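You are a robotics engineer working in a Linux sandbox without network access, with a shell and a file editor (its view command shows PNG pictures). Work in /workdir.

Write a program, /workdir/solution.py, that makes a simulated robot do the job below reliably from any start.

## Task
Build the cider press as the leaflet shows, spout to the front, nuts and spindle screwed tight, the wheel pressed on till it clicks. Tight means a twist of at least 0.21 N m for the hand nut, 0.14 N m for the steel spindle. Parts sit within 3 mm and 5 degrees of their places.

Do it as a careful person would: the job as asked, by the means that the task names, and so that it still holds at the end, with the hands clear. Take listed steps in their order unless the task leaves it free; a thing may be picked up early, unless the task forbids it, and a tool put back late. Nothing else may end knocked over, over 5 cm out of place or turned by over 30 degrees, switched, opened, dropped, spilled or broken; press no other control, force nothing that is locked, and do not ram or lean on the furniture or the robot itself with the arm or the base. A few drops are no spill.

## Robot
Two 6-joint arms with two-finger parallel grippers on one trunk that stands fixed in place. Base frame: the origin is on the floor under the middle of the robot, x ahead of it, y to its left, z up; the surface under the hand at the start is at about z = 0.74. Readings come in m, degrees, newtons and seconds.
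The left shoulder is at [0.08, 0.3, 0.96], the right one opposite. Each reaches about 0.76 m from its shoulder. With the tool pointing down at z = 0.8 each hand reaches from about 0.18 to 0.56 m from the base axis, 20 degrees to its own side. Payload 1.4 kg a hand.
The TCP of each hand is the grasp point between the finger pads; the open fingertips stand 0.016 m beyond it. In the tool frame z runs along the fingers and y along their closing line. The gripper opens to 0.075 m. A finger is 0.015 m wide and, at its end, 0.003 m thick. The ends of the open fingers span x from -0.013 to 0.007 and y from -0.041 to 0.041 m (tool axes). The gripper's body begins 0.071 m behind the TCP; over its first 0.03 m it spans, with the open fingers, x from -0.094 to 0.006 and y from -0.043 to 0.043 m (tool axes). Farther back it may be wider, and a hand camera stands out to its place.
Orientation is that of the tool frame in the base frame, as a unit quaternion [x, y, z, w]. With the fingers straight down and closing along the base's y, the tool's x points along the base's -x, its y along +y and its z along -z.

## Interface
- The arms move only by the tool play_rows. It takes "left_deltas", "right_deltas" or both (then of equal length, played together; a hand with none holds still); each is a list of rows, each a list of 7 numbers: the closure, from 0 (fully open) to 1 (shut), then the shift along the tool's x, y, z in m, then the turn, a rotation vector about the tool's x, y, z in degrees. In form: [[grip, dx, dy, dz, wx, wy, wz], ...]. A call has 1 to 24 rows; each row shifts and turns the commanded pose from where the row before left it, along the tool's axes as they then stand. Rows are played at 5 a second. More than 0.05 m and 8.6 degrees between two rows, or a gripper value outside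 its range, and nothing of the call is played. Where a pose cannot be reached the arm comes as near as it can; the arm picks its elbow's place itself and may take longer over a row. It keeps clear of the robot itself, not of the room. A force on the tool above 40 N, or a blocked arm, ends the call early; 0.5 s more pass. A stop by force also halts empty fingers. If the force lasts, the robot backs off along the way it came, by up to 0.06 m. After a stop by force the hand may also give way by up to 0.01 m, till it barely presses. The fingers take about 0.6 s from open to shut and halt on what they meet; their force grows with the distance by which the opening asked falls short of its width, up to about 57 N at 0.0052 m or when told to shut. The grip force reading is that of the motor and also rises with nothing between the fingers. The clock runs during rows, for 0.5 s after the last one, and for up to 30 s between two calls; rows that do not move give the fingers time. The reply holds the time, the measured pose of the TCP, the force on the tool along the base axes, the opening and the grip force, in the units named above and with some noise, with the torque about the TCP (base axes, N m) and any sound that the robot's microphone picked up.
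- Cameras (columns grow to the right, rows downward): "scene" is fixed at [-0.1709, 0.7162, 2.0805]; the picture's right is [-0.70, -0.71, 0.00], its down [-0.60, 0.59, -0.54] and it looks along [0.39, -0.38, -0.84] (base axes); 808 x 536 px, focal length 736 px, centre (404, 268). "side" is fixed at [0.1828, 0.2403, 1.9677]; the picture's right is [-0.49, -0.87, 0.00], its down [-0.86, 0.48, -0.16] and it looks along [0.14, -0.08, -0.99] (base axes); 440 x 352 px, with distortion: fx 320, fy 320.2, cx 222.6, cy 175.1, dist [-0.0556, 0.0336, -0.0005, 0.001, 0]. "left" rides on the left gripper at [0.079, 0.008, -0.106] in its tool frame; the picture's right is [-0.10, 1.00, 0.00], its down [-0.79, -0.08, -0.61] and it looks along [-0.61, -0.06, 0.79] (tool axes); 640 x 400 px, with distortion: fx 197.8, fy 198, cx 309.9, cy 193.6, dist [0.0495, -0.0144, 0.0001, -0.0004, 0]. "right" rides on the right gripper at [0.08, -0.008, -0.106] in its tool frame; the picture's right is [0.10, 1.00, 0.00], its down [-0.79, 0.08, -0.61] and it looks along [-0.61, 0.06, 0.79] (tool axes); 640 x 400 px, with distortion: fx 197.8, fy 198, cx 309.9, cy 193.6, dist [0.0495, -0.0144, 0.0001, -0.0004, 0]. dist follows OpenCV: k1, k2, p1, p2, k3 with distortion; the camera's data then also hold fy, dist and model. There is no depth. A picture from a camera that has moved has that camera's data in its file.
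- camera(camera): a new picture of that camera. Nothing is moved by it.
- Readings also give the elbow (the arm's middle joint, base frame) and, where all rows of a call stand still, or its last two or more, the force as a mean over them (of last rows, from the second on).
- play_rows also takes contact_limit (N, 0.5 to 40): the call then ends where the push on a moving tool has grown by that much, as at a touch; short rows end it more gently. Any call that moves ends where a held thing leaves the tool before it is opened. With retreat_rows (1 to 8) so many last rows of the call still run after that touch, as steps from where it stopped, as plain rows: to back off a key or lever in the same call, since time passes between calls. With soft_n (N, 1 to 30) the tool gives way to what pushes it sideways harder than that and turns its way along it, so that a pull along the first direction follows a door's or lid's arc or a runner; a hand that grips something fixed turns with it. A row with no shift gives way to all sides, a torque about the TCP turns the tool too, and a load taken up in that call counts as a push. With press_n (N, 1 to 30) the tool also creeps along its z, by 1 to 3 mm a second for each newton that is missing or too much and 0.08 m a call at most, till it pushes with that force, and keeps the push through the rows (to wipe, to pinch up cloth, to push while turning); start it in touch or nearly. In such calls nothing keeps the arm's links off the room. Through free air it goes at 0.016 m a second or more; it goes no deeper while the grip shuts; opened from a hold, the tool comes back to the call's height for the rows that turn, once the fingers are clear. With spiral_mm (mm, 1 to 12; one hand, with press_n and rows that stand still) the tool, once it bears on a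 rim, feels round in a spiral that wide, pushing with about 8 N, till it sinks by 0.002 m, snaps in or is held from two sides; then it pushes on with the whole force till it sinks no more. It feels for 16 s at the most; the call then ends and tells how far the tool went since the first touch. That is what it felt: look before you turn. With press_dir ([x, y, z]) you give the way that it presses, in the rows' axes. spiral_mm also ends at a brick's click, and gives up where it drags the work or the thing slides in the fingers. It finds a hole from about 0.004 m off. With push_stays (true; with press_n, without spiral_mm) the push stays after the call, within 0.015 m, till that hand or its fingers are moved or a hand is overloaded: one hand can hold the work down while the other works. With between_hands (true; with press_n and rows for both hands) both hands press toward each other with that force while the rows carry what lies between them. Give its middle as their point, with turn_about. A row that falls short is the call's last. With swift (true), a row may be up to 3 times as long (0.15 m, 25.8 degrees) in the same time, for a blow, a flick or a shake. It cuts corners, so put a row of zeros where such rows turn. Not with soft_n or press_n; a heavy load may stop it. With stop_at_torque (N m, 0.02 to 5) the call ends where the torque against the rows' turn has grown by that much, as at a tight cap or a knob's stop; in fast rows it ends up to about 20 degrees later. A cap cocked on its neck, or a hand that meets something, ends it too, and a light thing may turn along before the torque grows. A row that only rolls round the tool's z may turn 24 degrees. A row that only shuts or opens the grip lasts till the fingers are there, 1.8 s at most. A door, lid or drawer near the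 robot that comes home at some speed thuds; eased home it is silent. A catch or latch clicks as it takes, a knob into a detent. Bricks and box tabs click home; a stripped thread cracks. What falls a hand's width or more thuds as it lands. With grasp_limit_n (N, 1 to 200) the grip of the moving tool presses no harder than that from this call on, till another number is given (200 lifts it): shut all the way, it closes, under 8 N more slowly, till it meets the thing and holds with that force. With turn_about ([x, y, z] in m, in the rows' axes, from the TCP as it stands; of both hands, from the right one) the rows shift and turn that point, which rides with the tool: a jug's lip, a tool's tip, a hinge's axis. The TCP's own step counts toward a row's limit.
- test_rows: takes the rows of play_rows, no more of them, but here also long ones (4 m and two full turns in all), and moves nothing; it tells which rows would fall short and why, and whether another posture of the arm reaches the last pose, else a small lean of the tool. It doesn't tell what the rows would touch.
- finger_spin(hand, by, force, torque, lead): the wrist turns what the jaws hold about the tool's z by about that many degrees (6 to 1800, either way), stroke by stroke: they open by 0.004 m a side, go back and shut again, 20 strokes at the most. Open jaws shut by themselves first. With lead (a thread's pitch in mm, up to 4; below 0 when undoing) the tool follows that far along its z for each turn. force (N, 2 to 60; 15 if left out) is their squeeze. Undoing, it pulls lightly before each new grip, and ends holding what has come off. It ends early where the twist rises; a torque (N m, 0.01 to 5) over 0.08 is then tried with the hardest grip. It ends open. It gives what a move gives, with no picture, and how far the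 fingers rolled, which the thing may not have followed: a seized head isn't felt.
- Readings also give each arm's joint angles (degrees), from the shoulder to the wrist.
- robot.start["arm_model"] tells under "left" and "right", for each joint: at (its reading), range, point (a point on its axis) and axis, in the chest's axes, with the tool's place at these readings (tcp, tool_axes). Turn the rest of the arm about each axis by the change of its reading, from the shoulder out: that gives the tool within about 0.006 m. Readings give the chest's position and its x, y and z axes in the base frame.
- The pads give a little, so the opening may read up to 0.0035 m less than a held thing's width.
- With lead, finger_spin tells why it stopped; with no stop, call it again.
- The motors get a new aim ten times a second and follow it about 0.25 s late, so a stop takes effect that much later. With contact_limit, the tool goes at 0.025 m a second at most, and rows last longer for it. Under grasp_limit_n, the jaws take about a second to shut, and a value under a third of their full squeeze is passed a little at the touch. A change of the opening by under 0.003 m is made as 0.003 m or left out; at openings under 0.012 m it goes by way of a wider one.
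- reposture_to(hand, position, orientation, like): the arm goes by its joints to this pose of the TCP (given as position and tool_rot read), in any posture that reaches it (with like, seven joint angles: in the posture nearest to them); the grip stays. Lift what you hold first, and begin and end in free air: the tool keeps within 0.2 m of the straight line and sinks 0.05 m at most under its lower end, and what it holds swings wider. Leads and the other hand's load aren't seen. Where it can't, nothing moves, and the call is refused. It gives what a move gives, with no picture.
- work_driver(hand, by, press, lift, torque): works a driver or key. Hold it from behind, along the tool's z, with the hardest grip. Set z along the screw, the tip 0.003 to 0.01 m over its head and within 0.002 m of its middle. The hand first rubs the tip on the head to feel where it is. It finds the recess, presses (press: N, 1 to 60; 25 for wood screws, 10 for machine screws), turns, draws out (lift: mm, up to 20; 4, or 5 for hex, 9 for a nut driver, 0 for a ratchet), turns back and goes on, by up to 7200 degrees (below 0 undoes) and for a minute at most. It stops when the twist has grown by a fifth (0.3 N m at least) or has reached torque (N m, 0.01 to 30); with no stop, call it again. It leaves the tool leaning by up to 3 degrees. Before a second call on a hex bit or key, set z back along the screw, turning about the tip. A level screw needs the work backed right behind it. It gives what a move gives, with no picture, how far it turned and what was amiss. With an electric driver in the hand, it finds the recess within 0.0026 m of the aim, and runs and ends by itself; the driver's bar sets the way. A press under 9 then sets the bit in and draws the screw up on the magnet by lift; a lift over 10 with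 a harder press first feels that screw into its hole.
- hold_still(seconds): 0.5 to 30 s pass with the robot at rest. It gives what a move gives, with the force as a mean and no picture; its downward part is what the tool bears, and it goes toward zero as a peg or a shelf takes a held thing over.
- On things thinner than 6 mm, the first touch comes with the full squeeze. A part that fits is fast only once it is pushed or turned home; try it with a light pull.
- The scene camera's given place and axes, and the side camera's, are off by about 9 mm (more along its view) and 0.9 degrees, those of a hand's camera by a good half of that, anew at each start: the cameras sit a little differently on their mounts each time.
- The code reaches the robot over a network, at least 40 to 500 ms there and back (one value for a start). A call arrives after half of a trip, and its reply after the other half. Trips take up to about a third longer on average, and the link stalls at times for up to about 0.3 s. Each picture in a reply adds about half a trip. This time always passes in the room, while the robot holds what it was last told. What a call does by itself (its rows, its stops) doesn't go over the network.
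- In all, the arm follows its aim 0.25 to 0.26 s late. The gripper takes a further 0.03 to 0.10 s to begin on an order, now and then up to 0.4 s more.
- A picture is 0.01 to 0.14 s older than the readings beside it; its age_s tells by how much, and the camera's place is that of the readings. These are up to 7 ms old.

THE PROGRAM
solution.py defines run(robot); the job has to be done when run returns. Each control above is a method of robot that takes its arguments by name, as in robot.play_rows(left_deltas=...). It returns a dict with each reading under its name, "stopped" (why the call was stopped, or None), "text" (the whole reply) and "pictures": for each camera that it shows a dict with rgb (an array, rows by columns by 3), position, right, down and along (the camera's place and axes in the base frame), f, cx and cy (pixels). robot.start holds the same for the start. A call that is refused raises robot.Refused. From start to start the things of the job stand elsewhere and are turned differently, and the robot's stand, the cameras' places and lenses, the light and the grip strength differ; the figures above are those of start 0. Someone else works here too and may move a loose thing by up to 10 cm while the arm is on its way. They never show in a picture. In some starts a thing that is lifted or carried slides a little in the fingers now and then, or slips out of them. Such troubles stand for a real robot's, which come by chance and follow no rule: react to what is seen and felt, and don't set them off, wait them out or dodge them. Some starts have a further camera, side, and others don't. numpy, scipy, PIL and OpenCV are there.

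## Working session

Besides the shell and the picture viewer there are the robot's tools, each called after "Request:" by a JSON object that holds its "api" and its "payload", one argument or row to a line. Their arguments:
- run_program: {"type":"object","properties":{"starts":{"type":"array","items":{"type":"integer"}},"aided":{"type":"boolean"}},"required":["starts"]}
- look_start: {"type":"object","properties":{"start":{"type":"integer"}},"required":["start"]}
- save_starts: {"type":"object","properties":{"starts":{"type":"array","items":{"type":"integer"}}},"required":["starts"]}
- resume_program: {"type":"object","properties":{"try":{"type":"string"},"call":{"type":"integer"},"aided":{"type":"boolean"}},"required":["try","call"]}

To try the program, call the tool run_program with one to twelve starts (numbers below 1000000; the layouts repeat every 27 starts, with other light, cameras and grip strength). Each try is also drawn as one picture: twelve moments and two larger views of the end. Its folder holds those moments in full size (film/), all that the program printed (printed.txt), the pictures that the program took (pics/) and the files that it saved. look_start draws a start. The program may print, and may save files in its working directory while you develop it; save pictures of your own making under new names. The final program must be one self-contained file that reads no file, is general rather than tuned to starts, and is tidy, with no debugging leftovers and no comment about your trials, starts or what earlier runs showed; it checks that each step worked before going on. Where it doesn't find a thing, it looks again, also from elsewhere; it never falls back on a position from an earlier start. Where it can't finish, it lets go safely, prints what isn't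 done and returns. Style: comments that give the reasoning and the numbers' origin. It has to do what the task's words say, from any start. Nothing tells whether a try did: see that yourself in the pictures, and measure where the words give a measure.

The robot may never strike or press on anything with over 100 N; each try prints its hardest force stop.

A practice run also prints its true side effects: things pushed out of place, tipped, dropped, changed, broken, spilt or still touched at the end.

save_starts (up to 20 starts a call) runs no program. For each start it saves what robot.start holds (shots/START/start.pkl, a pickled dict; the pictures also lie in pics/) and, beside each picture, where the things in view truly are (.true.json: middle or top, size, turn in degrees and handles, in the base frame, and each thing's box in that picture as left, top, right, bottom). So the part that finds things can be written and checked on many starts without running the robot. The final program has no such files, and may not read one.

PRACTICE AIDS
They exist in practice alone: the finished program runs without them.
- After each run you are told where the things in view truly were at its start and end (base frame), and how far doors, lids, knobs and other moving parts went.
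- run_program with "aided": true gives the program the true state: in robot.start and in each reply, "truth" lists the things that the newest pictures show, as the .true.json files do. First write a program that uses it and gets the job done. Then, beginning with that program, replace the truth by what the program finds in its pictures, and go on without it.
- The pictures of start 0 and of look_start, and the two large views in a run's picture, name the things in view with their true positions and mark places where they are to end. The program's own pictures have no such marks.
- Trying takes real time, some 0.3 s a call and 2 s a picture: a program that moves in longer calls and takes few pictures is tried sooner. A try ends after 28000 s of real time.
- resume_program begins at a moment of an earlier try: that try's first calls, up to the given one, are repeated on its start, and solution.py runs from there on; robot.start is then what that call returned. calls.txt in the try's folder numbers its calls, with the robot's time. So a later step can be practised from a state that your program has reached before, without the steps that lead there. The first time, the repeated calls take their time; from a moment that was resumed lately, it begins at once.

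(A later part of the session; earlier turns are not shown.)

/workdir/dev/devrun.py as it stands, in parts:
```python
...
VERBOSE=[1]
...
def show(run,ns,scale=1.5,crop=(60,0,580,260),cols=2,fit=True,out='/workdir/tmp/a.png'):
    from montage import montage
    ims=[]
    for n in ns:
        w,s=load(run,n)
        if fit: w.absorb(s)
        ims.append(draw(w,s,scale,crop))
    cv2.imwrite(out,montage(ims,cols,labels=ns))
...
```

```bash
cd /workdir/dev; cat src/40_vision.py src/87_fetching.py
```

```text
# --------------------------------------------------------------------------------------
# Pictures, and finding the edges of shapes in them.
# --------------------------------------------------------------------------------------


class Picture:
    """A picture with its lens.  Camera axes: x to the right, y down, z along the view."""

    def __init__(self, data):
        self.rgb, self.gains = np.ascontiguousarray(data["rgb"], np.uint8), np.ones(3, np.float32)
        self.focal = np.array([data["f"], data.get("fy", data["f"])], float)
        # The given centre counts from a pixel's corner, this program from its middle.
        self.centre = np.array([data["cx"], data["cy"]], float) - 0.5
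        self.dist = np.array(data.get("dist", np.zeros(5)), float)
        self.pose = pose_of(Rotation.from_matrix(np.array([data["right"], data["down"], data["along"]]).T),
                            data["position"])

    def _bend(self, flat):
        k1, k2, p1, p2, k3 = self.dist
        x, y = flat[..., 0], flat[..., 1]
        # The polynomial holds only within the picture, whose corners lie at r2 = 3.7.
        r2 = np.minimum(x * x + y * y, 3.8)
        gain = 1 + r2 * (k1 + r2 * (k2 + r2 * k3))
        return np.stack([x * gain + 2 * p1 * x * y + p2 * (r2 + 2 * x * x),
                         y * gain + 2 * p2 * x * y + p1 * (r2 + 2 * y * y)], -1)

    def pixels(self, points):
        """Pixels of points given in the camera's axes."""
        flat = np.clip(points[..., :2] / np.maximum(points[..., 2:], 1e-4), -20, 20)
        return self._bend(flat) * self.focal + self.centre

    def rays(self, pixels):
        bent = (np.asarray(pixels, float) - self.centre) / self.focal
        flat = bent.copy()
        for _ in range(5):
            flat += bent - self._bend(flat)
        return unit(np.concatenate([flat, np.ones_like(flat[..., :1])], -1))

    def inside(self, pixels, border=3):
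        rows, columns = self.rgb.shape[:2]
        return ((pixels > border) & (pixels < np.array([columns, rows]) - 1 - border)).all(-1)

    def sample(self, pixels, layer=None):
        """The balanced colours at these pixels, or the values of a layer of the picture's size."""
        grid = pixels.reshape(len(pixels), -1, 2).astype(np.float32)
        found = cv2.remap(self.rgb if layer is None else layer, grid, None, cv2.INTER_LINEAR, borderMode=cv2.BORDER_REPLICATE)
        return found.reshape(*pixels.shape[:-1], 3) * self.gains if layer is None else found.reshape(pixels.shape[:-1])

    def likeness(self, stuff):
        """How much each pixel looks like a stuff, from 0 to 1; for steel its brightness instead."""
        red, green, blue = (layer * gain + 0.04 for layer, gain in zip(cv2.split(self.rgb), self.gains))
        bright = (red + green + blue) / 3
        if stuff == STEEL:
            return 2.5 * np.log(bright + 0.1)

        def ramp(value, low, high):
            return np.clip((value - low) / (high - low), 0, 1)

        redness, warmth = (red - green) / red, (green - blue) / green
        if stuff == BLACK:
            return (1 - ramp(bright, 0.42, 0.62)) * (1 - ramp(redness, 0.15, 0.3))
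        painted = ramp(redness - 0.9 * warmth, 0.2, 0.42)
        return painted if stuff == RED else ramp(warmth, 0.14, 0.3) * ramp(redness, 0.08, 0.2) * (1 - painted)

    def grid(self, step):
        rows, columns = self.rgb.shape[:2]
        return np.stack(np.meshgrid(np.arange(step // 2, columns, step), np.arange(step // 2, rows, step)), -1)

    def uncovered(self, scene):
        """1 for the pixels that show nothing of this scene, or something else in front of its wood, else 0."""
        grid = self.grid(4)
        _, stuff, _, which = first_hits(self.pose, self.rays(grid.reshape(-1, 2)), scene)

        def spread(mask):
            grown = cv2.dilate(mask.reshape(grid.shape[:2]).astype(np.float32), np.ones((3, 3)))
            return cv2.resize(grown, self.rgb.shape[1::-1])

        strange = (1 - spread(stuff != WOOD)) * (1 - self.likeness(WOOD))
        strange = cv2.dilate(cv2.erode(strange, np.ones((3, 3))), np.ones((13, 13)))
        return np.maximum(1 - spread(which >= 0), strange * (1 - spread(stuff == HIDDEN)))

    def balance(self, scene):
        """Scale the colours so that the grey table, the commonest thing at its height, is 1."""
        grid = self.grid(10).reshape(-1, 2)
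        rays = self.rays(grid)
        depth, _, _, which = first_hits(self.pose, rays, scene)
        hit = apply(self.pose, rays * depth[:, None])
        colour = self.rgb[grid[:, 1], grid[:, 0]].astype(np.float32) + 0.1
        bright = colour.mean(1) > 0.55 * np.percentile(colour, 85)
        # Under a strong colour cast wood looks greyer than the table, so grey is judged against the whole picture.
        tint = colour / np.median(colour[bright], 0)
        plain = bright & (np.ptp(tint, axis=1) < 0.3 * tint.max(1))
        table = plain & (which < 0) & (np.abs(hit[:, 0] - 0.6) < 0.22) & (np.abs(hit[:, 1] - 0.05) < 0.6)
        self.gains = 1 / np.median(colour[table if table.sum() > 25 else bright], 0)


def first_hits(camera, rays, scene):
    """What rays from the camera meet in a scene on the table: distance, stuff, normal, which shape."""
    rays = rays @ camera[:3, :3].T
    depth = np.minimum((TABLE_Z - camera[2, 3]) / np.minimum(rays[:, 2], -1e-3), 5.0)
    stuff, which, normal = np.full(len(rays), GREY), np.full(len(rays), -1), np.tile(UP, (len(rays), 1))
    for index, (shape, pose) in enumerate(scene):
        ray, distance, met, face = shape.cast(apply(inverse(pose), camera[:3, 3]), rays @ pose[:3, :3])
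        nearer = distance < depth[ray]
        ray = ray[nearer]
        depth[ray], stuff[ray], which[ray] = distance[nearer], met[nearer], index
        normal[ray] = face[nearer] @ pose[:3, :3].T
    return depth, stuff, normal, which


def contrast_table():
    """For each pair of stuffs a mix of red, green and blue that rises from the first to the second.

    Red and wood are told by hue, which shadows leave alone, black by brightness.  Pairs with no
    entry differ only by shading or gleam, of unknown sign.
    """
    table = np.zeros((6, 6, 3))
    for lows, high, mix in (((GREY, STEEL, BLACK), RED, (1, -1, 0)), ((WOOD,), RED, (1.1, -2.2, 0.6)),
                            ((GREY, STEEL), WOOD, (1, 0, -1)), ((BLACK,), WOOD, (1, 0, 0)),
                            ((BLACK,), GREY, (0.33, 0.33, 0.33)), ((BLACK,), STEEL, (0.33, 0.33, 0.33))):
        for low in lows:
            table[low, high], table[high, low] = mix, -np.array(mix)
    return table


CONTRAST = contrast_table()
QUARTER_TURN = np.array([[0, 1], [-1, 0]])


class Edges:
    """Points on the edges that one shape of a scene shows, and the steps of colour found across them."""

    def __init__(self, picture, scene, index):
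        self.picture = picture
        shape, pose = scene[index]
        view = inverse(picture.pose) @ pose
        ends = shape.corners[shape.edges_from(inverse(view)[:3, 3])]
        length = size(np.diff(picture.pixels(apply(view, ends)), axis=1)[:, 0])
        # Short edges of round things take turns, so that the spacing holds along a whole curve.
        spacing = np.clip(length.sum() / 500, 2, 5)
        count = np.diff(np.r_[0, np.round(np.cumsum(np.minimum(length, 500) / spacing))]).astype(int)
        edge = np.repeat(np.arange(len(ends)), count)
        part = (np.arange(len(edge)) - np.repeat(np.cumsum(count) - count, count) + 0.5) / count[edge]
        along = ends[edge, 1] - ends[edge, 0]
        points = ends[edge, 0] + part[:, None] * along
        seen = apply(view, points)
        pixels = picture.pixels(seen)
        across = unit(picture.pixels(apply(view, points + 1e-4 * unit(along))) - pixels) @ QUARTER_TURN
        keep = np.flatnonzero(picture.inside(pixels) & (seen[:, 2] > 0.02))
        # Rays just beside an edge tell whether it is hidden, and what lies on its two sides.
        rays = picture.rays(pixels[keep] + np.array([-0.8, 0.8])[:, None, None] * across[keep])
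        depth, stuff, normal, which = (found.reshape((2, len(keep)) + found.shape[1:]) for found in
                                       first_hits(picture.pose, rays.reshape(-1, 3), scene))
        hits, distance = apply(picture.pose, rays * depth[..., None]), size(seen[keep])
        slack = 0.002 + 0.022 * distance
        outline = (stuff[0] != stuff[1]) | (which[0] != which[1]) | (np.abs(((hits[1] - hits[0]) * normal).sum(-1)).max(0) > 0.004)
        # A face that is seen at a glance is hit far from its edge, and its crease blurs into the outline beside it.
        own = (which == index) & ((np.abs(depth - distance) < slack)
                                  | (np.abs(((hits - apply(pose, points[keep])) * normal).sum(-1)) < 1e-5))
        blurred = own.all(0) & (np.abs((rays @ picture.pose[:3, :3].T * normal).sum(-1)) < 0.08).any(0)
        shows = (own.any(0) & (own | (depth > distance - slack)).all(0) & (stuff != HIDDEN).all(0) & ~blurred
                 & (outline | ((normal[0] * normal[1]).sum(1) < 0.85)))
        keep = keep[shows]
        self.pixels, self.across, self.stuff = pixels[keep], across[keep], stuff[:, shows]
        self.outward = -np.diff((which[:, shows] == index).astype(int), axis=0)[0]
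        self.mix = CONTRAST[self.stuff[0], self.stuff[1]]
        # Polished steel can mirror the wood beside it, so that pair is not counted on.
        self.sure = self.mix.any(1) & ~np.isin(self.stuff, (STEEL, WOOD)).all(0)
        self.mix[~self.mix.any(1)] = 0.33
        # A pose is judged by the outline, and by its sure part alone if there is enough of that.
        self.telling = outline[shows] & (self.sure | (self.sure.sum() < 0.4 * outline[shows].sum()))
        grade = np.stack([((picture.pixels(seen[keep] + 1e-5 * view[:3, k]) - self.pixels) * self.across).sum(1)
                          for k in range(3)], 1) / 1e-5
        # Pixels across each edge for a step of the shape in its own axes.
        self.slopes = np.c_[grade, np.radians(np.cross(points[keep], grade))]

    def search(self, reach):
        """For each half pixel across each edge: how clear a step of colour peaks there, and exactly where."""
        steps = np.arange(-2 * reach - 4, 2 * reach + 5) / 2
        lines = (self.pixels[:, None, None] + steps[:, None, None] * self.across[:, None, None]
                 + np.array([-0.7, 0.7])[:, None] * (self.across @ QUARTER_TURN)[:, None, None])
        colour = self.picture.sample(lines).mean(2)
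        level = np.einsum("nsc,nc->ns", colour, self.mix)
        by_hue = (self.mix.min(1) * self.mix.max(1) < 0)[:, None]
        # A step is told by ratios, which shading leaves alone, and placed by plain levels, whose blur is
        # even on both sides.
        ratio = np.where(by_hue, 0.6 * level / (colour.mean(2) + 0.15), np.sign(level) * np.log(np.abs(level) + 0.15))
        rise, sharp = (ratio[:, 4:] - ratio[:, :-4])[:, 1:-1], level[:, 2:] - level[:, :-2]
        score = np.where(self.sure[:, None], rise, np.abs(rise))
        peak = (score[:, 1:-1] >= score[:, :-2]) & (score[:, 1:-1] >= score[:, 2:])
        clear = peak * np.maximum(score[:, 1:-1], 0) ** 2 / (score[:, 1:-1] ** 2 + 0.09 ** 2)
        windows = np.lib.stride_tricks.sliding_window_view(sharp[:, 1:-1], 5, 1)
        mass = np.maximum(windows * np.sign(rise[:, 1:-1, None]), 1e-6) ** 3
        # Blur and gamma make the darker or more coloured stuff look 0.3 pixels smaller than it is.
        bias = 0.3 * self.sure * np.sign(self.stuff[0] - self.stuff[1])
        return clear, steps[4:-4] + mass @ (np.arange(-2, 3) / 2) / mass.sum(2) + bias[:, None]


def rough_step(moves, clear, worth, rng):
    """The step that lays most edges on steps of colour at once; nearest steps alone mislead at thin walls.

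    A step is given in units of what is allowed, and `moves` tells how each unit moves each edge point.
    """
    rows = np.arange(len(clear))

    def scores(tries, blur):
        field = cv2.GaussianBlur(clear, (25, 1), blur) * blur * 2.5
        field = np.pad(np.minimum(field, cv2.dilate(clear, np.ones((1, 9)))), ((0, 0), (1, 1)))
        columns = np.clip(np.rint(2 * tries @ moves.T + field.shape[1] // 2), 0, field.shape[1] - 1)
        return field[rows, columns.astype(int)] @ worth

    best = rng.normal(size=(40, 6))
    for blur in (4, 3, 2.5, 2, 1.6):
        tries = np.vstack([np.zeros(6), best, rng.multivariate_normal(best.mean(0), 1.6 * np.cov(best.T), 300)])
        best = tries[np.argsort(0.005 * worth.sum() * (tries ** 2).sum(1) - scores(tries, blur))[:25]]
    # A direction that only a few points tell of (a spout's turn, a stave's swing) is lost in that search.
    best = best[:5].mean(0)
    for k in (5, 4, 3, 2, 1, 0, 1, 2, 3):
        tries = np.tile(best, (142, 1))
        tries[1:, k] = np.linspace(-3.5, 3.5, 141)
        best = tries[np.argmax(scores(tries, 1.6) - 0.25 * tries[:, k] ** 2)]
    return best


class Match:
    """A shape of a scene matched to a picture, by a step in its own axes with the covariance `allowed`.

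    `firm` and `pull` are the normal equations of that step; `share` is the part of its `points`
    outline points that the picture bears out.
    """

    def __init__(self, picture, scene, index, allowed, rng):
        self.points, self.share, self.step, self.support = 0, 0.0, np.zeros(6), np.zeros(6)
        shape, pose = scene[index]
        for first in (True, False):
            start = self.step
            edges = Edges(picture, scene[:index] + [(shape, pose @ from_step(start))] + scene[index + 1:], index)
            if edges.telling.sum() < 8:
                self.points = 0
                return
            # Six independent directions of the step, from the least to the most visible.
            worth, root = np.where(edges.sure, 1, 0.4), np.linalg.cholesky(allowed)
            root = root @ np.linalg.eigh((edges.slopes @ root).T * worth @ edges.slopes @ root)[1]
            moves = edges.slopes @ root
            clear, places = edges.search(int(np.clip(3 * first * size(moves).max(), 4, 30)))
            if first:
                self.step = root @ rough_step(moves, clear, worth, rng)
            rows = np.arange(len(clear))
            for blur in (1.3, 1.0, 0.8, 0.7):
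                misses = places - (edges.slopes @ (self.step - start))[:, None]
                nearest = (clear * np.exp(-0.5 * (misses / blur) ** 2)).argmax(1)
                misses, strength = misses[rows, nearest], clear[rows, nearest]
                weights = 2 * worth * strength / (1 + (misses / blur) ** 2) ** 2
                # The whole outline may look 0.4 pixels too wide, which must not pass for nearness.
                swell = weights * edges.outward
                weighted = edges.slopes.T * weights - np.outer(swell @ edges.slopes, swell) / (swell @ edges.outward + 6)
                self.firm = weighted @ edges.slopes
                self.pull = weighted @ misses + self.firm @ self.step
                self.step = allowed @ np.linalg.solve(np.eye(6) + self.firm @ allowed, self.pull)
< truncated lines 260-282 >
... 0, 18)]), HOOP: apply(turn_z(np.arange(0, 360, 5)), [(40, 0, 15.5)]),
         WHEEL: apply(turn_z(np.arange(30, 360, 60)), [(26, 0, 6)])}


class Fetcher(Handler):
    def has_room(self, thing, pose, gap):
        """Whether a thing can lie at this pose: on the table, and this far from all else."""
        points = apply(pose, thing.kind.shape.cloud)
        return ((points[:, :2] @ self.table[:, :2].T + self.table[:, 2]).max() < 0.01
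                and gaps_to(points, self.world.scene([thing]), gap).min() > gap)

    def stopovers(self, thing, takes, gives):
        """Seats in which a thing can wait: free slots of the ring for a stave, then places on the table with room."""
        if thing.kind is STAVE:
            yield from (seat for seat in self.seats if seat.kind is STAVE and not any(map(seat.has, self.world.all_of(STAVE)))
                        and seat is not self.next_seat())
        spots = self.rng.uniform((0.25, -0.6, TABLE_Z), (0.6, 0.75, TABLE_Z), (1500, 3))
        # Both arms that are to work there should find it at a handy distance, about 0.36 m.
        far = sum(np.min([np.abs(size((spots - shoulder(site.arm.hand)[:3, 3])[:, :2]) - 0.36) for site in sites], 0) ** 2
                  for sites in (takes, gives))
        poses = moved(turn_z(self.rng.uniform(0, 360, len(spots))) @ thing.kind.rests[0], spots)
        order = np.argsort(far + self.rng.uniform(0, 0.01, len(spots)))
        for pose in itertools.islice((pose for pose in poses[order] if self.has_room(thing, pose, 0.02)), 30):
            yield Seat(thing.kind, self.base, scaled(inverse(self.base.pose) @ pose, 1 / MM), entry=12)

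    def by_stopover(self, thing, takes, gives):
        """The best way to set a thing down for another hold: its cost, and what does it."""
        kind, scene, ways = thing.kind, self.world.scene([thing]), [(np.inf, None, None, None)]
        for stop in self.stopovers(thing, takes, gives):
            leaves = [Site(take.arm, kind, stop.pose(), kind.rise, scene, np.isfinite(take.cost)) for take in takes]
            if any(np.isfinite(leave.cost.min()) for leave in leaves):
                onward = min((Site(give.arm, kind, stop.pose(), kind.rise, scene, np.isfinite(give.cost)).cost + give.cost).min()
                             for give in gives)
                ways += [((take.cost + leave.cost).min() + onward, take, leave, stop) for take, leave in zip(takes, leaves)]
        cost, take, leave, stop = min(ways, key=lambda way: way[0])

        def do():
            self.take(thing, take, (take.cost + leave.cost).argmin())
            self.set_down(thing, stop)

        return cost + DETOUR, do

    def set_down(self, thing, seat):
        arm = thing.holder
        self.carry_to(thing, seat)
        if seat in self.seats:
            self.insert(thing, seat)
            self.let_go(thing, seat)
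            thing.seated = False
            return
        self.look_at_held(thing)
        arm.follow(arm.line(seat.pose(-0.002) @ inverse(thing.pose)), 0.12, free=False)
        off = (thing.place() - seat.pose())[:3, 3]
        if off[2] > 0.006:
            raise Trouble(f"the {thing.kind.name} did not come down to the table")
        self.world.put(thing, moved(seat.pose(), off * [1, 1, 0]), SET_DOWN if lean_of(seat.pose()) < 5 else ROLLING)
        self.back_off(arm)
        self.look(arm)

    def offers(self, thing, take, give):
        """Promising ways to hold a thing out to the other hand: a rough cost, the hold, and the posture."""
        (grips, holds), giver, count = holds_of(thing.kind), take.arm, 60
        seconds = self.rng.permutation(np.argsort(give.cost)[:min(np.isfinite(give.cost).sum(), 150)])[:60]
        wanted = (thing.kind.alike[self.rng.integers(thing.kind.turns, size=(2, len(seconds)))] @ holds[seconds]).reshape(-1, 4, 4)
        body, scene = (-0.02, 0, -0.08, 1), self.world.scene([thing])
        for grip, _ in itertools.product(thing.kind.grips, range(5)):
            first = np.where(grips == grip, take.cost + self.rng.uniform(0, 3, len(holds)), np.inf).argmin()
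            if grips[first] is grip and np.isfinite(take.cost[first]):
                tools = leaning(self.rng.uniform((0.3, -0.1, 0.98), (0.44, 0.1, 1.12), (count, 3)),
                                -SIDE[giver.hand] * self.rng.uniform(10, 100, count), self.rng.uniform(30, 110, count),
                                self.rng.uniform(-110, 110, count))
                joints, carried = giver.joints_to(tools), (thing.kind.shape, inverse(holds[first]))
                # The hands' bodies need room, and the part's weight should not swing it between the pads.
                crowded = 12 * np.exp(-(size(wanted @ body - holds[first] @ body) / 0.1) ** 2)
                others = strain(joints_for(give.arm.hand, (tools @ carried[1])[:, None] @ wanted))
                lever = np.cross(apply(carried[1], thing.kind.shape.middle), tools[:, 2, :3])[:, 1]
                own = take.cost[first] + strain(joints) + 150 * thing.kind.mass * np.abs(lever)
                rough = own + (others + crowded + np.tile(give.cost[seconds], 2)).min(1)
                k = rough.argmin()
                if np.isfinite(rough[k]) and clearance(giver, joints[[k]], grip.width, scene, 0.02, carried)[0] > 1:
                    yield rough[k], own[k], take, first, joints[k], give

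    def by_hand(self, thing, takes, gives):
        """The best way to pass a thing from one hand to the other: its cost, and what does it."""
        kind, (grips, holds), best = thing.kind, holds_of(thing.kind), (np.inf,)
        offers = [offer for take in takes for give in gives if take.arm is not give.arm
                  for offer in self.offers(thing, take, give)]
        for _, own, take, first, joints, give in sorted(offers, key=lambda offer: offer[0])[:40]:
            pose = take.arm.tool(joints) @ inverse(holds[first])
            if own + give.cost.min() < best[0]:
                cost = own + self.meeting(thing, pose, take.arm, joints, grips[first], give)[0]
                best = min(best, (cost, take, first, pose, give), key=lambda way: way[0])

        def do():
            _, take, first, pose, give = best
            giver = take.arm
            self.take(thing, take, first)
            turn = kind.alike[size(to_step(thing.pose @ kind.alike @ holds[first])[:, 3:]).argmin()]
            self.park(give.arm)
            self.go(giver, giver.joints_to(pose @ inverse(thing.pose @ turn)))
            self.look_at_held(thing)
            cost, retake, second = self.meeting(thing, thing.place(), giver, giver.joints, giver.grip, give)
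            if not np.isfinite(cost):
                raise Trouble(f"the other hand cannot get at the {kind.name}")
            self.take(thing, retake, second)

        return best[0] + DETOUR, do

    def meeting(self, thing, pose, giver, joints, grip, give):
        """Cost, site and hold for taking a thing out of a hand, which has to open and draw back afterwards."""
        scene = self.world.scene([thing]) + giver.outline(joints, grip.width) + giver.outline(joints, grip.opening)[:1] \
            + giver.outline(giver.joints_to(giver.tool(joints) @ shift(z=-STANDOFF)), grip.opening)
        retake = Site(give.arm, thing.kind, pose, 0, scene, np.isfinite(give.cost))
        costs = retake.cost + give.cost
        return costs.min(), retake, costs.argmin()

    def draw_near(self, thing):
        """Draw a ring or wheel that is out of reach toward a shoulder, with the shut fingers laid over its near wall."""
        arm = min(self.arms, key=lambda arm: size(thing.middle() - shoulder(arm.hand)[:3, 3]))
        scene, heading, count = self.world.scene([thing]), heading_to(arm.hand, thing.middle()), 600
        pulls = [-length * turn_z(heading + aside)[:3, 0] for length in (0.11, 0.08, 0.05) for aside in (0, -15, 15, -30, 30)]
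        pull = next((pull for pull in pulls if all(self.has_room(thing, moved(thing.pose, part * pull), 0.008)
                                                  for part in (0.5, 0.75, 1))), None)
        if pull is None or thing.kind not in HOOKS or lean_of(thing.pose) > 5:
            raise NoWay(f"the {thing.kind.name} is out of reach")
        tip = max(apply(thing.pose, HOOKS[thing.kind][:, 0] * MM), key=lambda tip: tip @ pull)
        tilts = self.rng.uniform(40, 68, count)
        tools = leaning(tip, heading + self.rng.uniform(-15, 15, count), tilts, self.rng.uniform(-110, 110, count)) \
            @ shift(z=-FINGER[0, 0] * MM)
        costs = 0.1 * tilts
        for by in (-0.004 * UP, 0.025 * UP, pull - 0.004 * UP):
            joints = arm.joints_to(moved(tools, by))
            costs = costs + strain(joints) + np.where(clearance(arm, joints, 0, scene) > 0.8, 0, np.inf)
        if not np.isfinite(costs.min()):
            raise NoWay(f"the {thing.kind.name} is out of reach")
        hook = inverse(thing.pose) @ tools[costs.argmin()]
        self.report("hook tilt %.0f cost %.1f" % (tilts[costs.argmin()], costs.min()), None, None, arm)
        self.park(self.world.other(arm))
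        self.go(arm, arm.joints_to(moved(thing.pose @ hook, 0.025 * UP)), 0)
        self.look(arm)
        arm.follow(arm.line(thing.pose @ hook), 0.15, free=False)
        start, tool = thing.pose, arm.tool()
        arm.follow([arm.joints], free=False, press=3)
        arm.follow(arm.line(moved(tool, pull), tool), 0.2, free=False, press=3)
        drawn = (arm.tool() - tool)[:3, 3] * [1, 1, 0]
        arm.follow(arm.line(moved(arm.tool(), 0.04 * UP)), 0.3, free=False)
        self.world.put(thing, moved(start, drawn), (0.012, 0.012, 0.0001, 0.05, 0.05, 12))
        self.look(arm)

    def put_aside(self, thing):
        """Set a held thing down wherever it can be."""
        take, kind, scene = InHand(thing), thing.kind, self.world.scene([thing])
        for stop in self.stopovers(thing, [take], [take]):
            if np.isfinite(Site(take.arm, kind, stop.pose(), kind.rise, scene, np.isfinite(take.cost)).cost.min()):
                return self.set_down(thing, stop)
        raise NoWay(f"there is no place to set the {kind.name} down")

    def lay_down(self, thing):
        """The last resort: lower a held thing onto whatever is under it, and let go there."""
        arm = thing.holder
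        for _ in range(40):
            before = arm.tool()
            arm.follow(arm.line(moved(before, -0.012 * UP)), 0.2, free=False)
            if (before - arm.tool())[2, 3] < 0.004:
                break
        self.world.put(thing, thing.place(), ROLLING)
        self.back_off(arm)

    def site_of(self, thing, seat, arm, chosen=None):
        """Where an arm takes a thing.  One that is in its seat already is only just lifted."""
        if thing.holder is arm:
            return InHand(thing)
        rise = 0.002 if seat.has(thing) else thing.kind.rise
        return Site(arm, thing.kind, thing.pose, rise, self.world.scene([thing]), chosen)

    def missed_later(self, things, seat):
        """For each of some like things, what it costs to fill the other seats of their kind without it."""
        later = [other for other in self.seats if other.kind is seat.kind and other is not seat and not other.done]
        if len(things) == 1 or not later:
            return dict.fromkeys(things, 0)
        takes, table = np.array([[self.site_of(thing, seat, arm).cost for arm in self.arms] for thing in things]), []
        for k, other in enumerate(later):
            scene = self.world.scene() + [(seat.kind.shape, before.pose()) for before in [seat] + later[:k]]
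            # The later a seat comes, the fewer things will still stand in each other's way.
            table.append(self.costs_to(other, takes, scene) * 0.85 ** (k + 1))
        tables = [np.delete(table, k, 1) for k in range(len(things))]
        return {thing: rest[linear_sum_assignment(rest)].sum() for thing, rest in zip(things, tables)}

    def costs_to(self, seat, takes, scene):
        """The cost of bringing each of some things to a seat, given that of taking it for each arm and hold."""
        gives = np.array([seat.site(arm, scene).cost for arm in self.arms])
        return np.minimum((takes + gives).min((1, 2)), min(gives.min(), 100) + 3 * DETOUR)

    def fetch(self, things, seat):
        """Take one of these like things with a hold that suits the seat.  Returns it."""
        kind, later = things[0].kind, self.missed_later(things, seat)
        for _ in range(5):
            arms = [things[0].holder] if things[0].holder else self.arms
            gives = [seat.site(arm, self.world.scene(things[:len(things) == 1])) for arm in self.arms]
            gives, ways = [give for give in gives if np.isfinite(give.cost.min())], [(np.inf, np.inf, None, None)]
            if not gives:
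                raise NoWay(f"the place of the {kind.name} is out of reach")
            for thing, give in itertools.product(things, [give for give in gives if give.arm in arms]):
                take = self.site_of(thing, seat, give.arm, np.isfinite(give.cost))
                # After a mishap another hold may do better, and one that has just failed is given up.
                costs = take.cost + give.cost + self.rng.uniform(0, min(seat.failures, 3), len(take.cost))
                costs += np.inf if thing.holder is not None and seat.regrip else 0
                ways.append((costs.min() + later[thing], costs.min(), thing,
                             functools.partial(self.take, thing, take, costs.argmin())))
            _, cost, thing, do = min(ways, key=lambda way: way[0])
            self.report("direct %s %.1f" % (kind.name, cost), None, None, self.arms[0])
            if cost > AWKWARD and not (seat.has(things[0]) and np.isfinite(cost)):
                sites = {thing: [self.site_of(thing, seat, arm) for arm in arms] for thing in things}
                handy = min(things, key=lambda thing: min(site.cost.min() for site in sites[thing]) + later[thing])
                takes = [site for site in sites[handy] if np.isfinite(site.cost.min())]
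                detours = (self.by_hand, self.by_stopover) if kind in (STAVE, BEAM) else (self.by_stopover, self.by_hand)
                for detour in detours if takes else ():
                    other = detour(handy, takes, gives)
                    self.report("%s %.1f" % (detour.__name__, other[0]), None, None, self.arms[0])
                    if other[0] < cost:
                        (cost, do), thing = other, handy
                    if cost < 2 * AWKWARD:
                        break
                if np.isinf(cost):
                    thing, do = handy, functools.partial(self.put_aside if handy.holder else self.draw_near, handy)
            seat.thing, seat.regrip, things = thing, False, [thing]
            do()
            if thing.holder is not None:
                return thing
        raise NoWay(f"no hold was found for the {kind.name}")
```

```bash
cd /workdir/dev; cat > t60.py <<'E'
from devrun import *
VERBOSE[0]=0
show('048_start380',[434,438,442,445,449,452,458,475],scale=1.5,crop=(60,0,580,300),cols=2)
E
python t60.py
```

```text
(no output)
```

View /workdir/tmp/a.png

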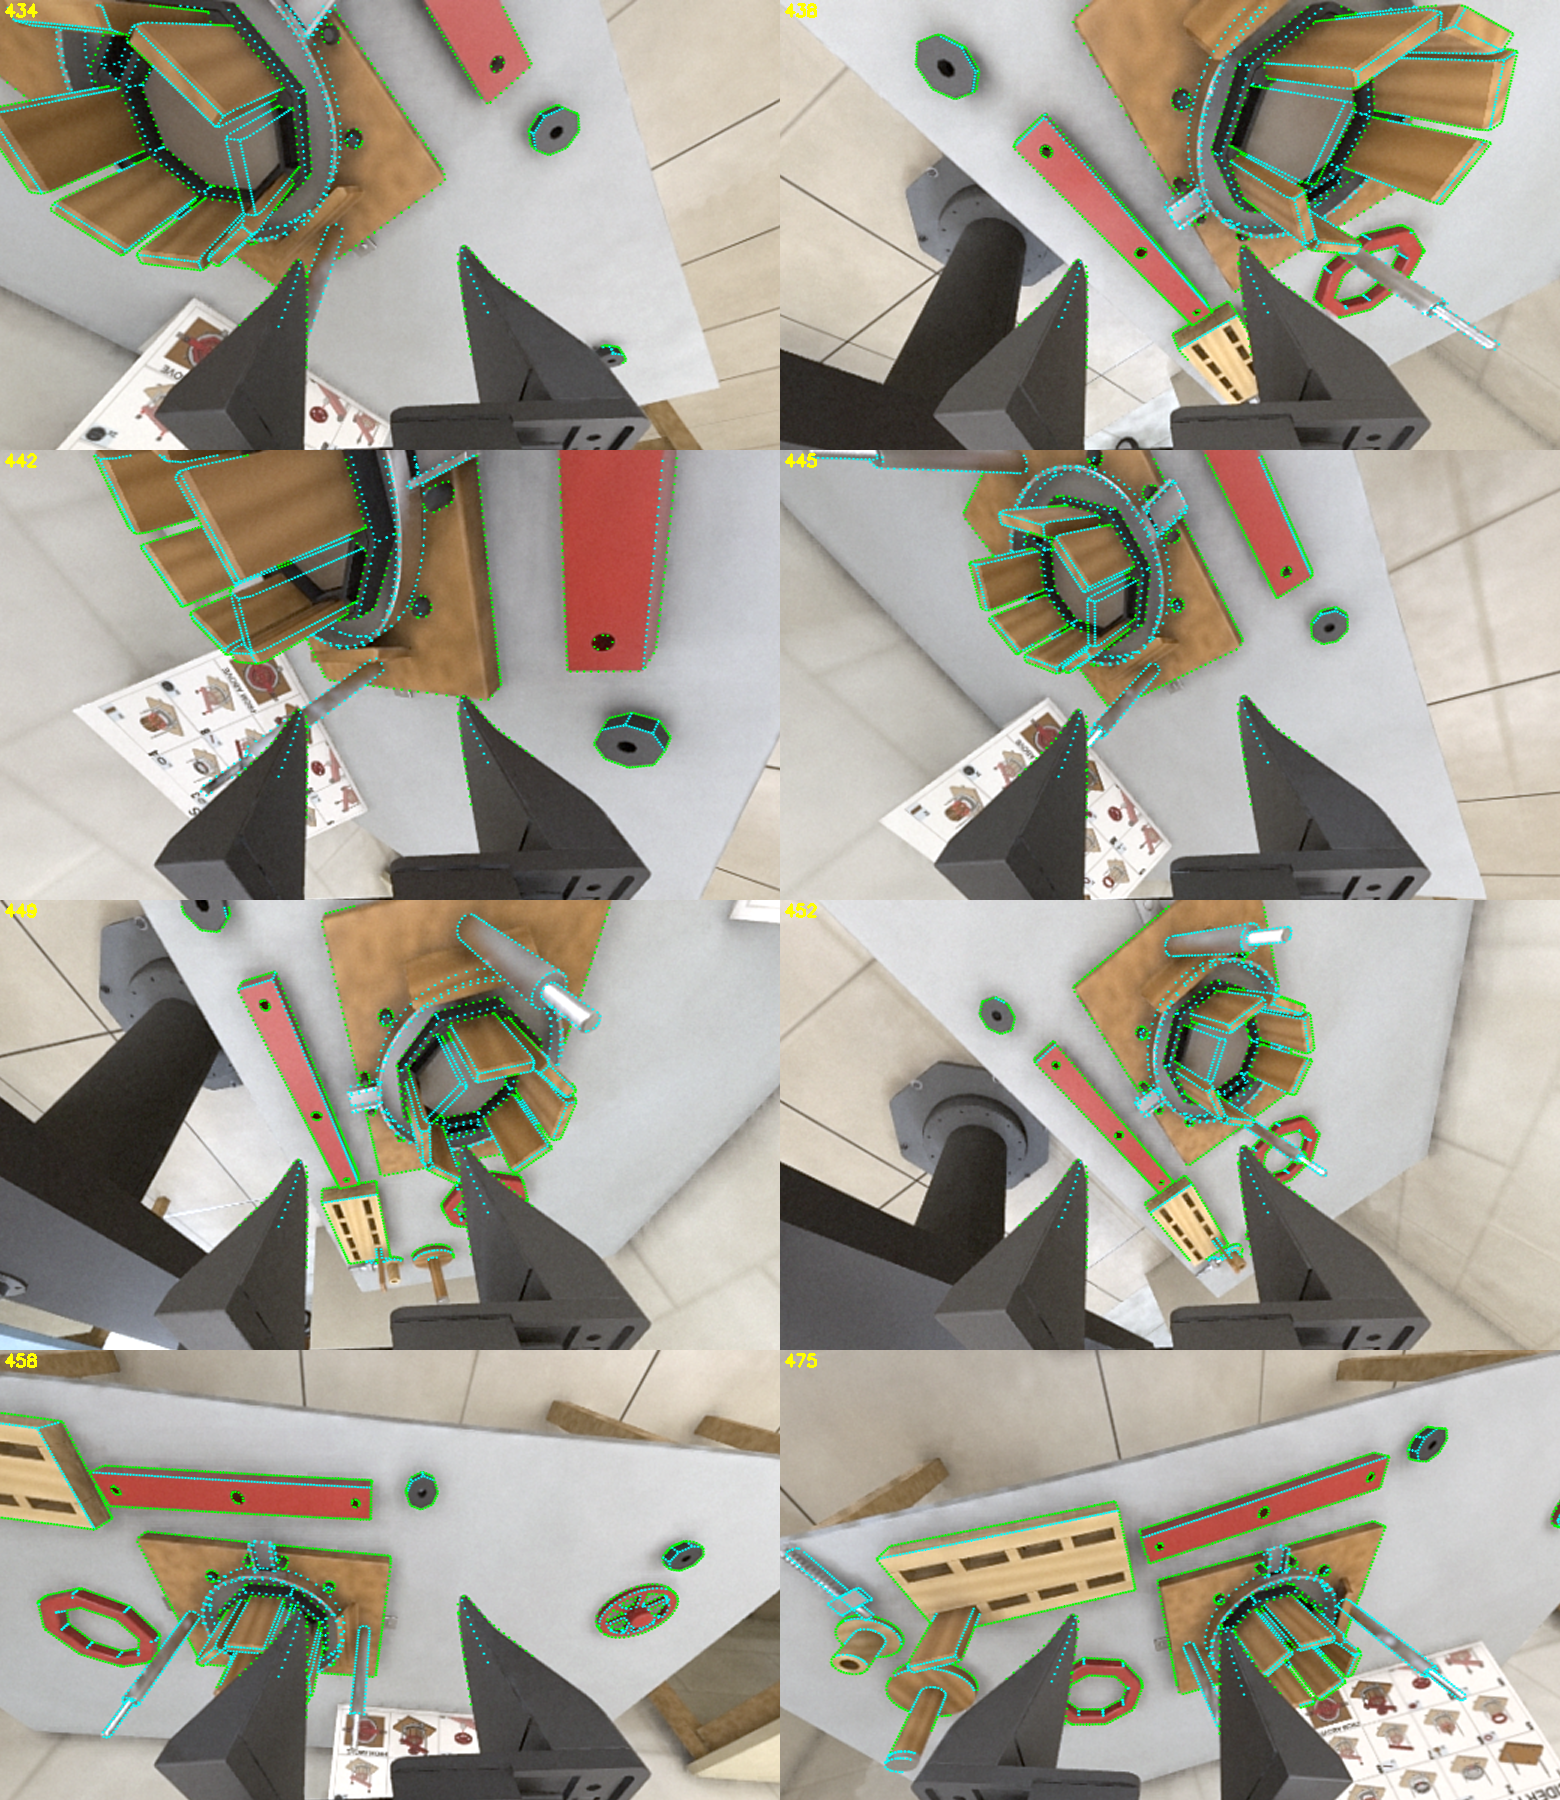

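```bash
cd /workdir/dev; cat t52.py | head -40; sed -n 95,262p src/10_geometry.py; sed -n 255,275p src/40_vision.py; grep -n "snap t\|While" ../runs/045_start339/log.txt | head -20
```

```text
from devrun import *
VERBOSE[0]=0
def shots_of(run):
    """world and shots as they were when the first chart was made"""
    b=pickle.load(open(run+'/snap/survey.pkl','rb'));n=b.arms[0].robot;shots=[];last=None
    ks=[int(os.path.basename(f)[:4]) for f in sorted(glob.glob(run+'/st/*.pkl'))];ks=[k for k in ks if k<=n]
    first=[]
    for k in ks:
        w,s=load(run,k)
        if len(w.things)==1: first.append((w,s))
        else: shots.append(s)
    first.sort(key=lambda p:p[1].n);w,s=first[-1];w.absorb(s)
    allshots=sorted([s for _,s in first]+[s for s in shots if s.n<=first[-1][1].n],key=lambda s:s.n)
    for s in allshots:
        s.arm=[a for a in w.arms if a.hand==s.arm.hand][0]
    return b,w,allshots
if __name__=='__main__':
    run=rundir(sys.argv[1]);b,w,shots=shots_of(run)
    known=w.scene();print(len(shots),w.things[0].pose[:3,3],b.base.pose[:3,3])
    for s in shots: s.picture.balance(known+s.aim())
    c=Chart(shots,known,*b.whole_table())
    for p in itertools.islice(c.ranking(FULL_RACK,FULL_RACK.rests,known),10):
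        s,q=c.try_out(FULL_RACK,p,known,b.rng);print((p[:3,3]*1e3).round(),round(yaw_of(p)),'->%.2f'%s,(q[:3,3]*1e3).round(),round(yaw_of(q)))
    for s in shots:
        a=[x for x in b.arms if x.hand==s.arm.hand][0];print(s.n,mm(to_step(inverse(s.picture.pose)@a.camera(s.joints))),s.picture.gains)


def yaw_of(pose):
    return np.degrees(np.arctan2(pose[..., 1, 0] - pose[..., 0, 1], pose[..., 0, 0] + pose[..., 1, 1]))


def lean_of(pose):
    """Angle between a pose's z and the z of the frame that it is given in."""
    return np.degrees(np.arccos(np.clip(pose[..., 2, 2], -1, 1)))


def unit(vector):
    return vector / np.maximum(np.linalg.norm(vector, axis=-1, keepdims=True), 1e-12)


def size(vector):
    return np.linalg.norm(vector, axis=-1)


# --------------------------------------------------------------------------------------
# Shapes: unions of convex solids, each spanned through a stack of like polygons, given in mm.
# --------------------------------------------------------------------------------------

GREY, WOOD, RED, BLACK, STEEL, HIDDEN = range(6)


def polygon(sides, apothem):
    """Regular polygon with a flat facing +x."""
    angle = np.radians((np.arange(sides) + 0.5) * 360 / sides)
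    return apothem / np.cos(np.pi / sides) * np.c_[np.cos(angle), np.sin(angle)]


def circle(radius, sides=20):
    return polygon(sides, radius * (1 + 2 * np.cos(np.pi / sides)) / 3)


def oblong(x0, x1, y0, y1):
    return np.array([[x1, y0], [x1, y1], [x0, y1], [x0, y0]])


def stack(levels, stuff, at=np.eye(4), smooth=False):
    """A solid through (polygon, height) pairs.  A smooth one has no creases between its sides."""
    return [(np.array([apply(at, np.c_[ring, np.full(len(ring), z)]) for ring, z in levels]) * MM, stuff, smooth)]


def solid(outline, z0, z1, stuff, at=np.eye(4), smooth=False):
    return stack([(outline, z0), (outline, z1)], stuff, at, smooth)


def turned(profile, stuff, at=np.eye(4), sides=20):
    return stack([(circle(radius, sides), z) for radius, z in profile], stuff, at, True)


def rod(radius, z0, z1, stuff, at=np.eye(4), sides=20):
    return turned([(radius, z0), (radius, z1)], stuff, at, sides)


def board(x, y, z, bevel):
    """A piece of wood, twice x by twice y, with all its edges broken."""
    def outline(inward):
        quarter = np.array([[x - inward, y - bevel - 0.4 * inward], [x - bevel - 0.4 * inward, y - inward]])
        half = np.vstack([quarter, quarter[::-1] * [-1, 1]])
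        return np.vstack([half, -half])

    return stack([(outline(bevel), 0), (outline(0), bevel), (outline(0), z - bevel), (outline(bevel), z)], WOOD, smooth=True)


def wall(profile, stuff, outline=functools.partial(polygon, 8), smooth=False):
    """A ring with this (inner radius, outer radius, height) profile, one solid for each side."""
    rings = [(outline(inner), outline(outer), z) for inner, outer, z in profile]
    return [stack([(np.array([outer[k - 1], outer[k], inner[k], inner[k - 1]]), z) for inner, outer, z in rings],
                  stuff, smooth=smooth)[0] for k in range(len(rings[0][0]))]


def hoop(inner, outer, height, stuff, sides):
    return wall([(inner, outer, 0), (inner, outer, height)], stuff, functools.partial(circle, sides=sides), True)


class Shape:
    """Solids with their planes (to cast rays at and to keep clear of) and their edges (to find in pictures)."""

    def __init__(self, solids):
        self.solids = solids
        most = max(rings[1:, :, 0].size for rings, _, _ in solids) + 2
        self.normals = np.zeros((len(solids), most, 3))
        self.offsets = np.ones((len(solids), most))
        self.stuff = np.array([stuff for _, stuff, _ in solids])
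        self.lumps = [rings.reshape(-1, 3) for rings, _, _ in solids]
        self.corners = np.vstack(self.lumps)
        self.middles = np.array([corners.mean(0) for corners in self.lumps])
        self.radii = np.array([size(corners - corners.mean(0)).max() for corners in self.lumps])
        self.middle = (self.corners.min(0) + self.corners.max(0)) / 2
        self.half = self.corners.max(0) - self.middle
        self.radius = size(self.corners - self.middle).max()
        edges, first = [], 0
        for index, (rings, _, smooth) in enumerate(solids):
            after = np.roll(rings, -1, 1)
            caps = np.cross(rings - rings[:, :1], after - rings[:, :1]).sum(1)[[0, -1]]
            normals = unit(np.vstack([caps, *np.cross(after[1:] - rings[:-1], rings[1:] - after[:-1])]))
            centres = np.vstack([rings.mean(1)[[0, -1]], *(rings[:-1] + rings[1:] + after[:-1] + after[1:]) / 4])
            normals *= np.sign(((centres - self.middles[index]) * normals).sum(1))[:, None]
            self.normals[index, :len(normals)] = normals
            self.offsets[index, :len(normals)] = (normals * centres).sum(1)
            count = rings.shape[1]
            corner = first + np.arange(len(rings) * count).reshape(-1, count)
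            side = corner[:-1] - first + 2
            below, above = np.vstack([np.zeros(count, int), side]), np.vstack([side, np.ones(count, int)])
            # Columns: two corners, the solid, two faces, and whether it shows only in outline.
            for columns in ((corner, np.roll(corner, -1, 1), index, below, above,
                             (normals[below] * normals[above]).sum(-1) > 0.5),
                            (corner[:-1], corner[1:], index, side, np.roll(side, 1, 1), smooth and count > 4)):
                edges.append(np.stack(np.broadcast_arrays(*columns), -1).reshape(-1, 6))
            first += corner.size
        self.edges = np.vstack(edges).astype(int)

    def cast(self, origin, rays):
        """For unit rays from one origin: those that hit, with distance, stuff and normal, nearest last."""

        def passes(middles, radii, chosen):
            along = chosen @ (middles - origin).T
            return (((middles - origin) ** 2).sum(-1) - along ** 2 < radii ** 2) & (along > -radii)

        near = np.flatnonzero(passes(self.middle, self.radius, rays))
        ray, index = np.nonzero(passes(self.middles, self.radii, rays[near]))
        ray = near[ray]
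        slope = np.einsum("nfi,ni->nf", self.normals[index], rays[ray])
        slope[np.abs(slope) < 1e-9] = 1e-9
        reach = (self.offsets - self.normals @ origin)[index] / slope
        enter = np.where(slope < 0, reach, -np.inf)
        face, enter = enter.argmax(1), enter.max(1)
        hits = np.flatnonzero((enter > 0) & (enter < np.where(slope > 0, reach, np.inf).min(1)))
        hits = hits[np.argsort(-enter[hits])]
        return ray[hits], enter[hits], self.stuff[index[hits]], self.normals[index[hits], face[hits]]

    def distances(self, points, within):
        """Distance of each point from the shape; infinite where it is surely over `within`."""
        found = np.full(len(points), np.inf)
        near = np.flatnonzero((np.abs(points - self.middle) - self.half).max(1) < within)
        apart = (points[near] ** 2).sum(1)[:, None] - 2 * points[near] @ self.middles.T + (self.middles ** 2).sum(1)
        point, index = np.nonzero(apart < (self.radii + within[near, None]) ** 2)
        beyond = np.einsum("nfi,ni->nf", self.normals[index], points[near[point]]) - self.offsets[index]
        caps, sides = beyond[:, :2].max(1), beyond[:, 2:].max(1)
        np.minimum.at(found, near[point], np.where(np.minimum(caps, sides) > 0, np.hypot(caps, sides),
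                                                   np.maximum(caps, sides)))
        return found

    def edges_from(self, origin):
        """Corner pairs of the edges that may show from this point."""
        facing = self.normals @ origin > self.offsets
        one, other = (facing[self.edges[:, 2], self.edges[:, k]] for k in (3, 4))
        return self.edges[np.where(self.edges[:, 5] > 0, one != other, one | other), :2]

    def cloud(self):
        """Evenly spread points of the shape, which stand for it while it is carried."""
        rng = np.random.default_rng(0)
        points = np.vstack([self.corners] + [rng.dirichlet(np.full(len(corners), 0.08), 30 + int(1e5 * r * r)) @ corners
                                             for corners, r in zip(self.lumps, self.radii)])
        apart, chosen = size(points - self.middle) + 1, []
        while len(chosen) < 130 and apart.max() > 8 * MM:
            chosen.append(apart.argmax())
            apart = np.minimum(apart, size(points - points[chosen[-1]]))
        return points[chosen]


def gaps_to(points, scene, within):
    """Distance of each point from the nearest shape of a scene, which is a list of (shape, pose)."""
    return np.min([shape.distances(apply(inverse(pose), points), np.full(len(points), within)) for shape, pose in scene], 0)
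                swell = weights * edges.outward
                weighted = edges.slopes.T * weights - np.outer(swell @ edges.slopes, swell) / (swell @ edges.outward + 6)
                self.firm = weighted @ edges.slopes
                self.pull = weighted @ misses + self.firm @ self.step
                self.step = allowed @ np.linalg.solve(np.eye(6) + self.firm @ allowed, self.pull)
            found = (strength > 0.22) & (np.abs(misses) < 1.1)
            self.points, self.share = edges.telling.sum(), found[edges.telling].mean()
            if np.abs(edges.slopes @ self.step).max() < 2:
                break
        # Nothing is learned of a direction whose own points are hardly borne out: a third would be by chance.
        self.support = (worth * found) @ moves ** 2 / (worth @ moves ** 2 + 1e-9)
        vague = root * np.clip(0.5 - self.support, 0, None) * 20
        eased = np.linalg.inv(np.eye(6) + self.firm @ vague @ vague.T)
        self.firm, self.pull = eased @ self.firm, eased @ self.pull

    def gain(self, cov, tie, error):
        """Kalman gain for `pull`, where `tie` turns the filter's numbers into the step and `error` is the picture's own."""
        eased = np.linalg.inv(np.eye(6) + self.firm @ error)
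        return cov @ tie.T @ np.linalg.inv(np.eye(6) + eased @ self.firm @ tie @ cov @ tie.T) @ eased
381:While fitting the hoop: the stave was not found.
382:== snap t0609 call 609 t 1199.2
449:While fitting the hoop: the hoop did not go into its seat.
450:== snap t0744 call 744 t 1460.0
565:While fitting the ram: the ram did not go into its seat.
566:== snap t0949 call 949 t 1806.0
645:While fitting the ram: the ram did not go into its seat.
646:== snap t1082 call 1082 t 2060.9
727:While fitting the ram: the ram did not go into its seat.
728:== snap t1217 call 1217 t 2337.9
805:While fitting the ram: the ram did not go into its seat.
806:== snap t1347 call 1347 t 2581.6
890:While fitting the ram: the ram did not go into its seat.
891:== snap t1489 call 1489 t 2858.2
970:While fitting the ram: the ram did not go into its seat.
971:== snap t1610 call 1610 t 3091.6
1047:While fitting the ram: the ram did not go into its seat.
1048:== snap t1741 call 1741 t 3366.7
1135:While fitting the ram: the ram did not go into its seat.
```

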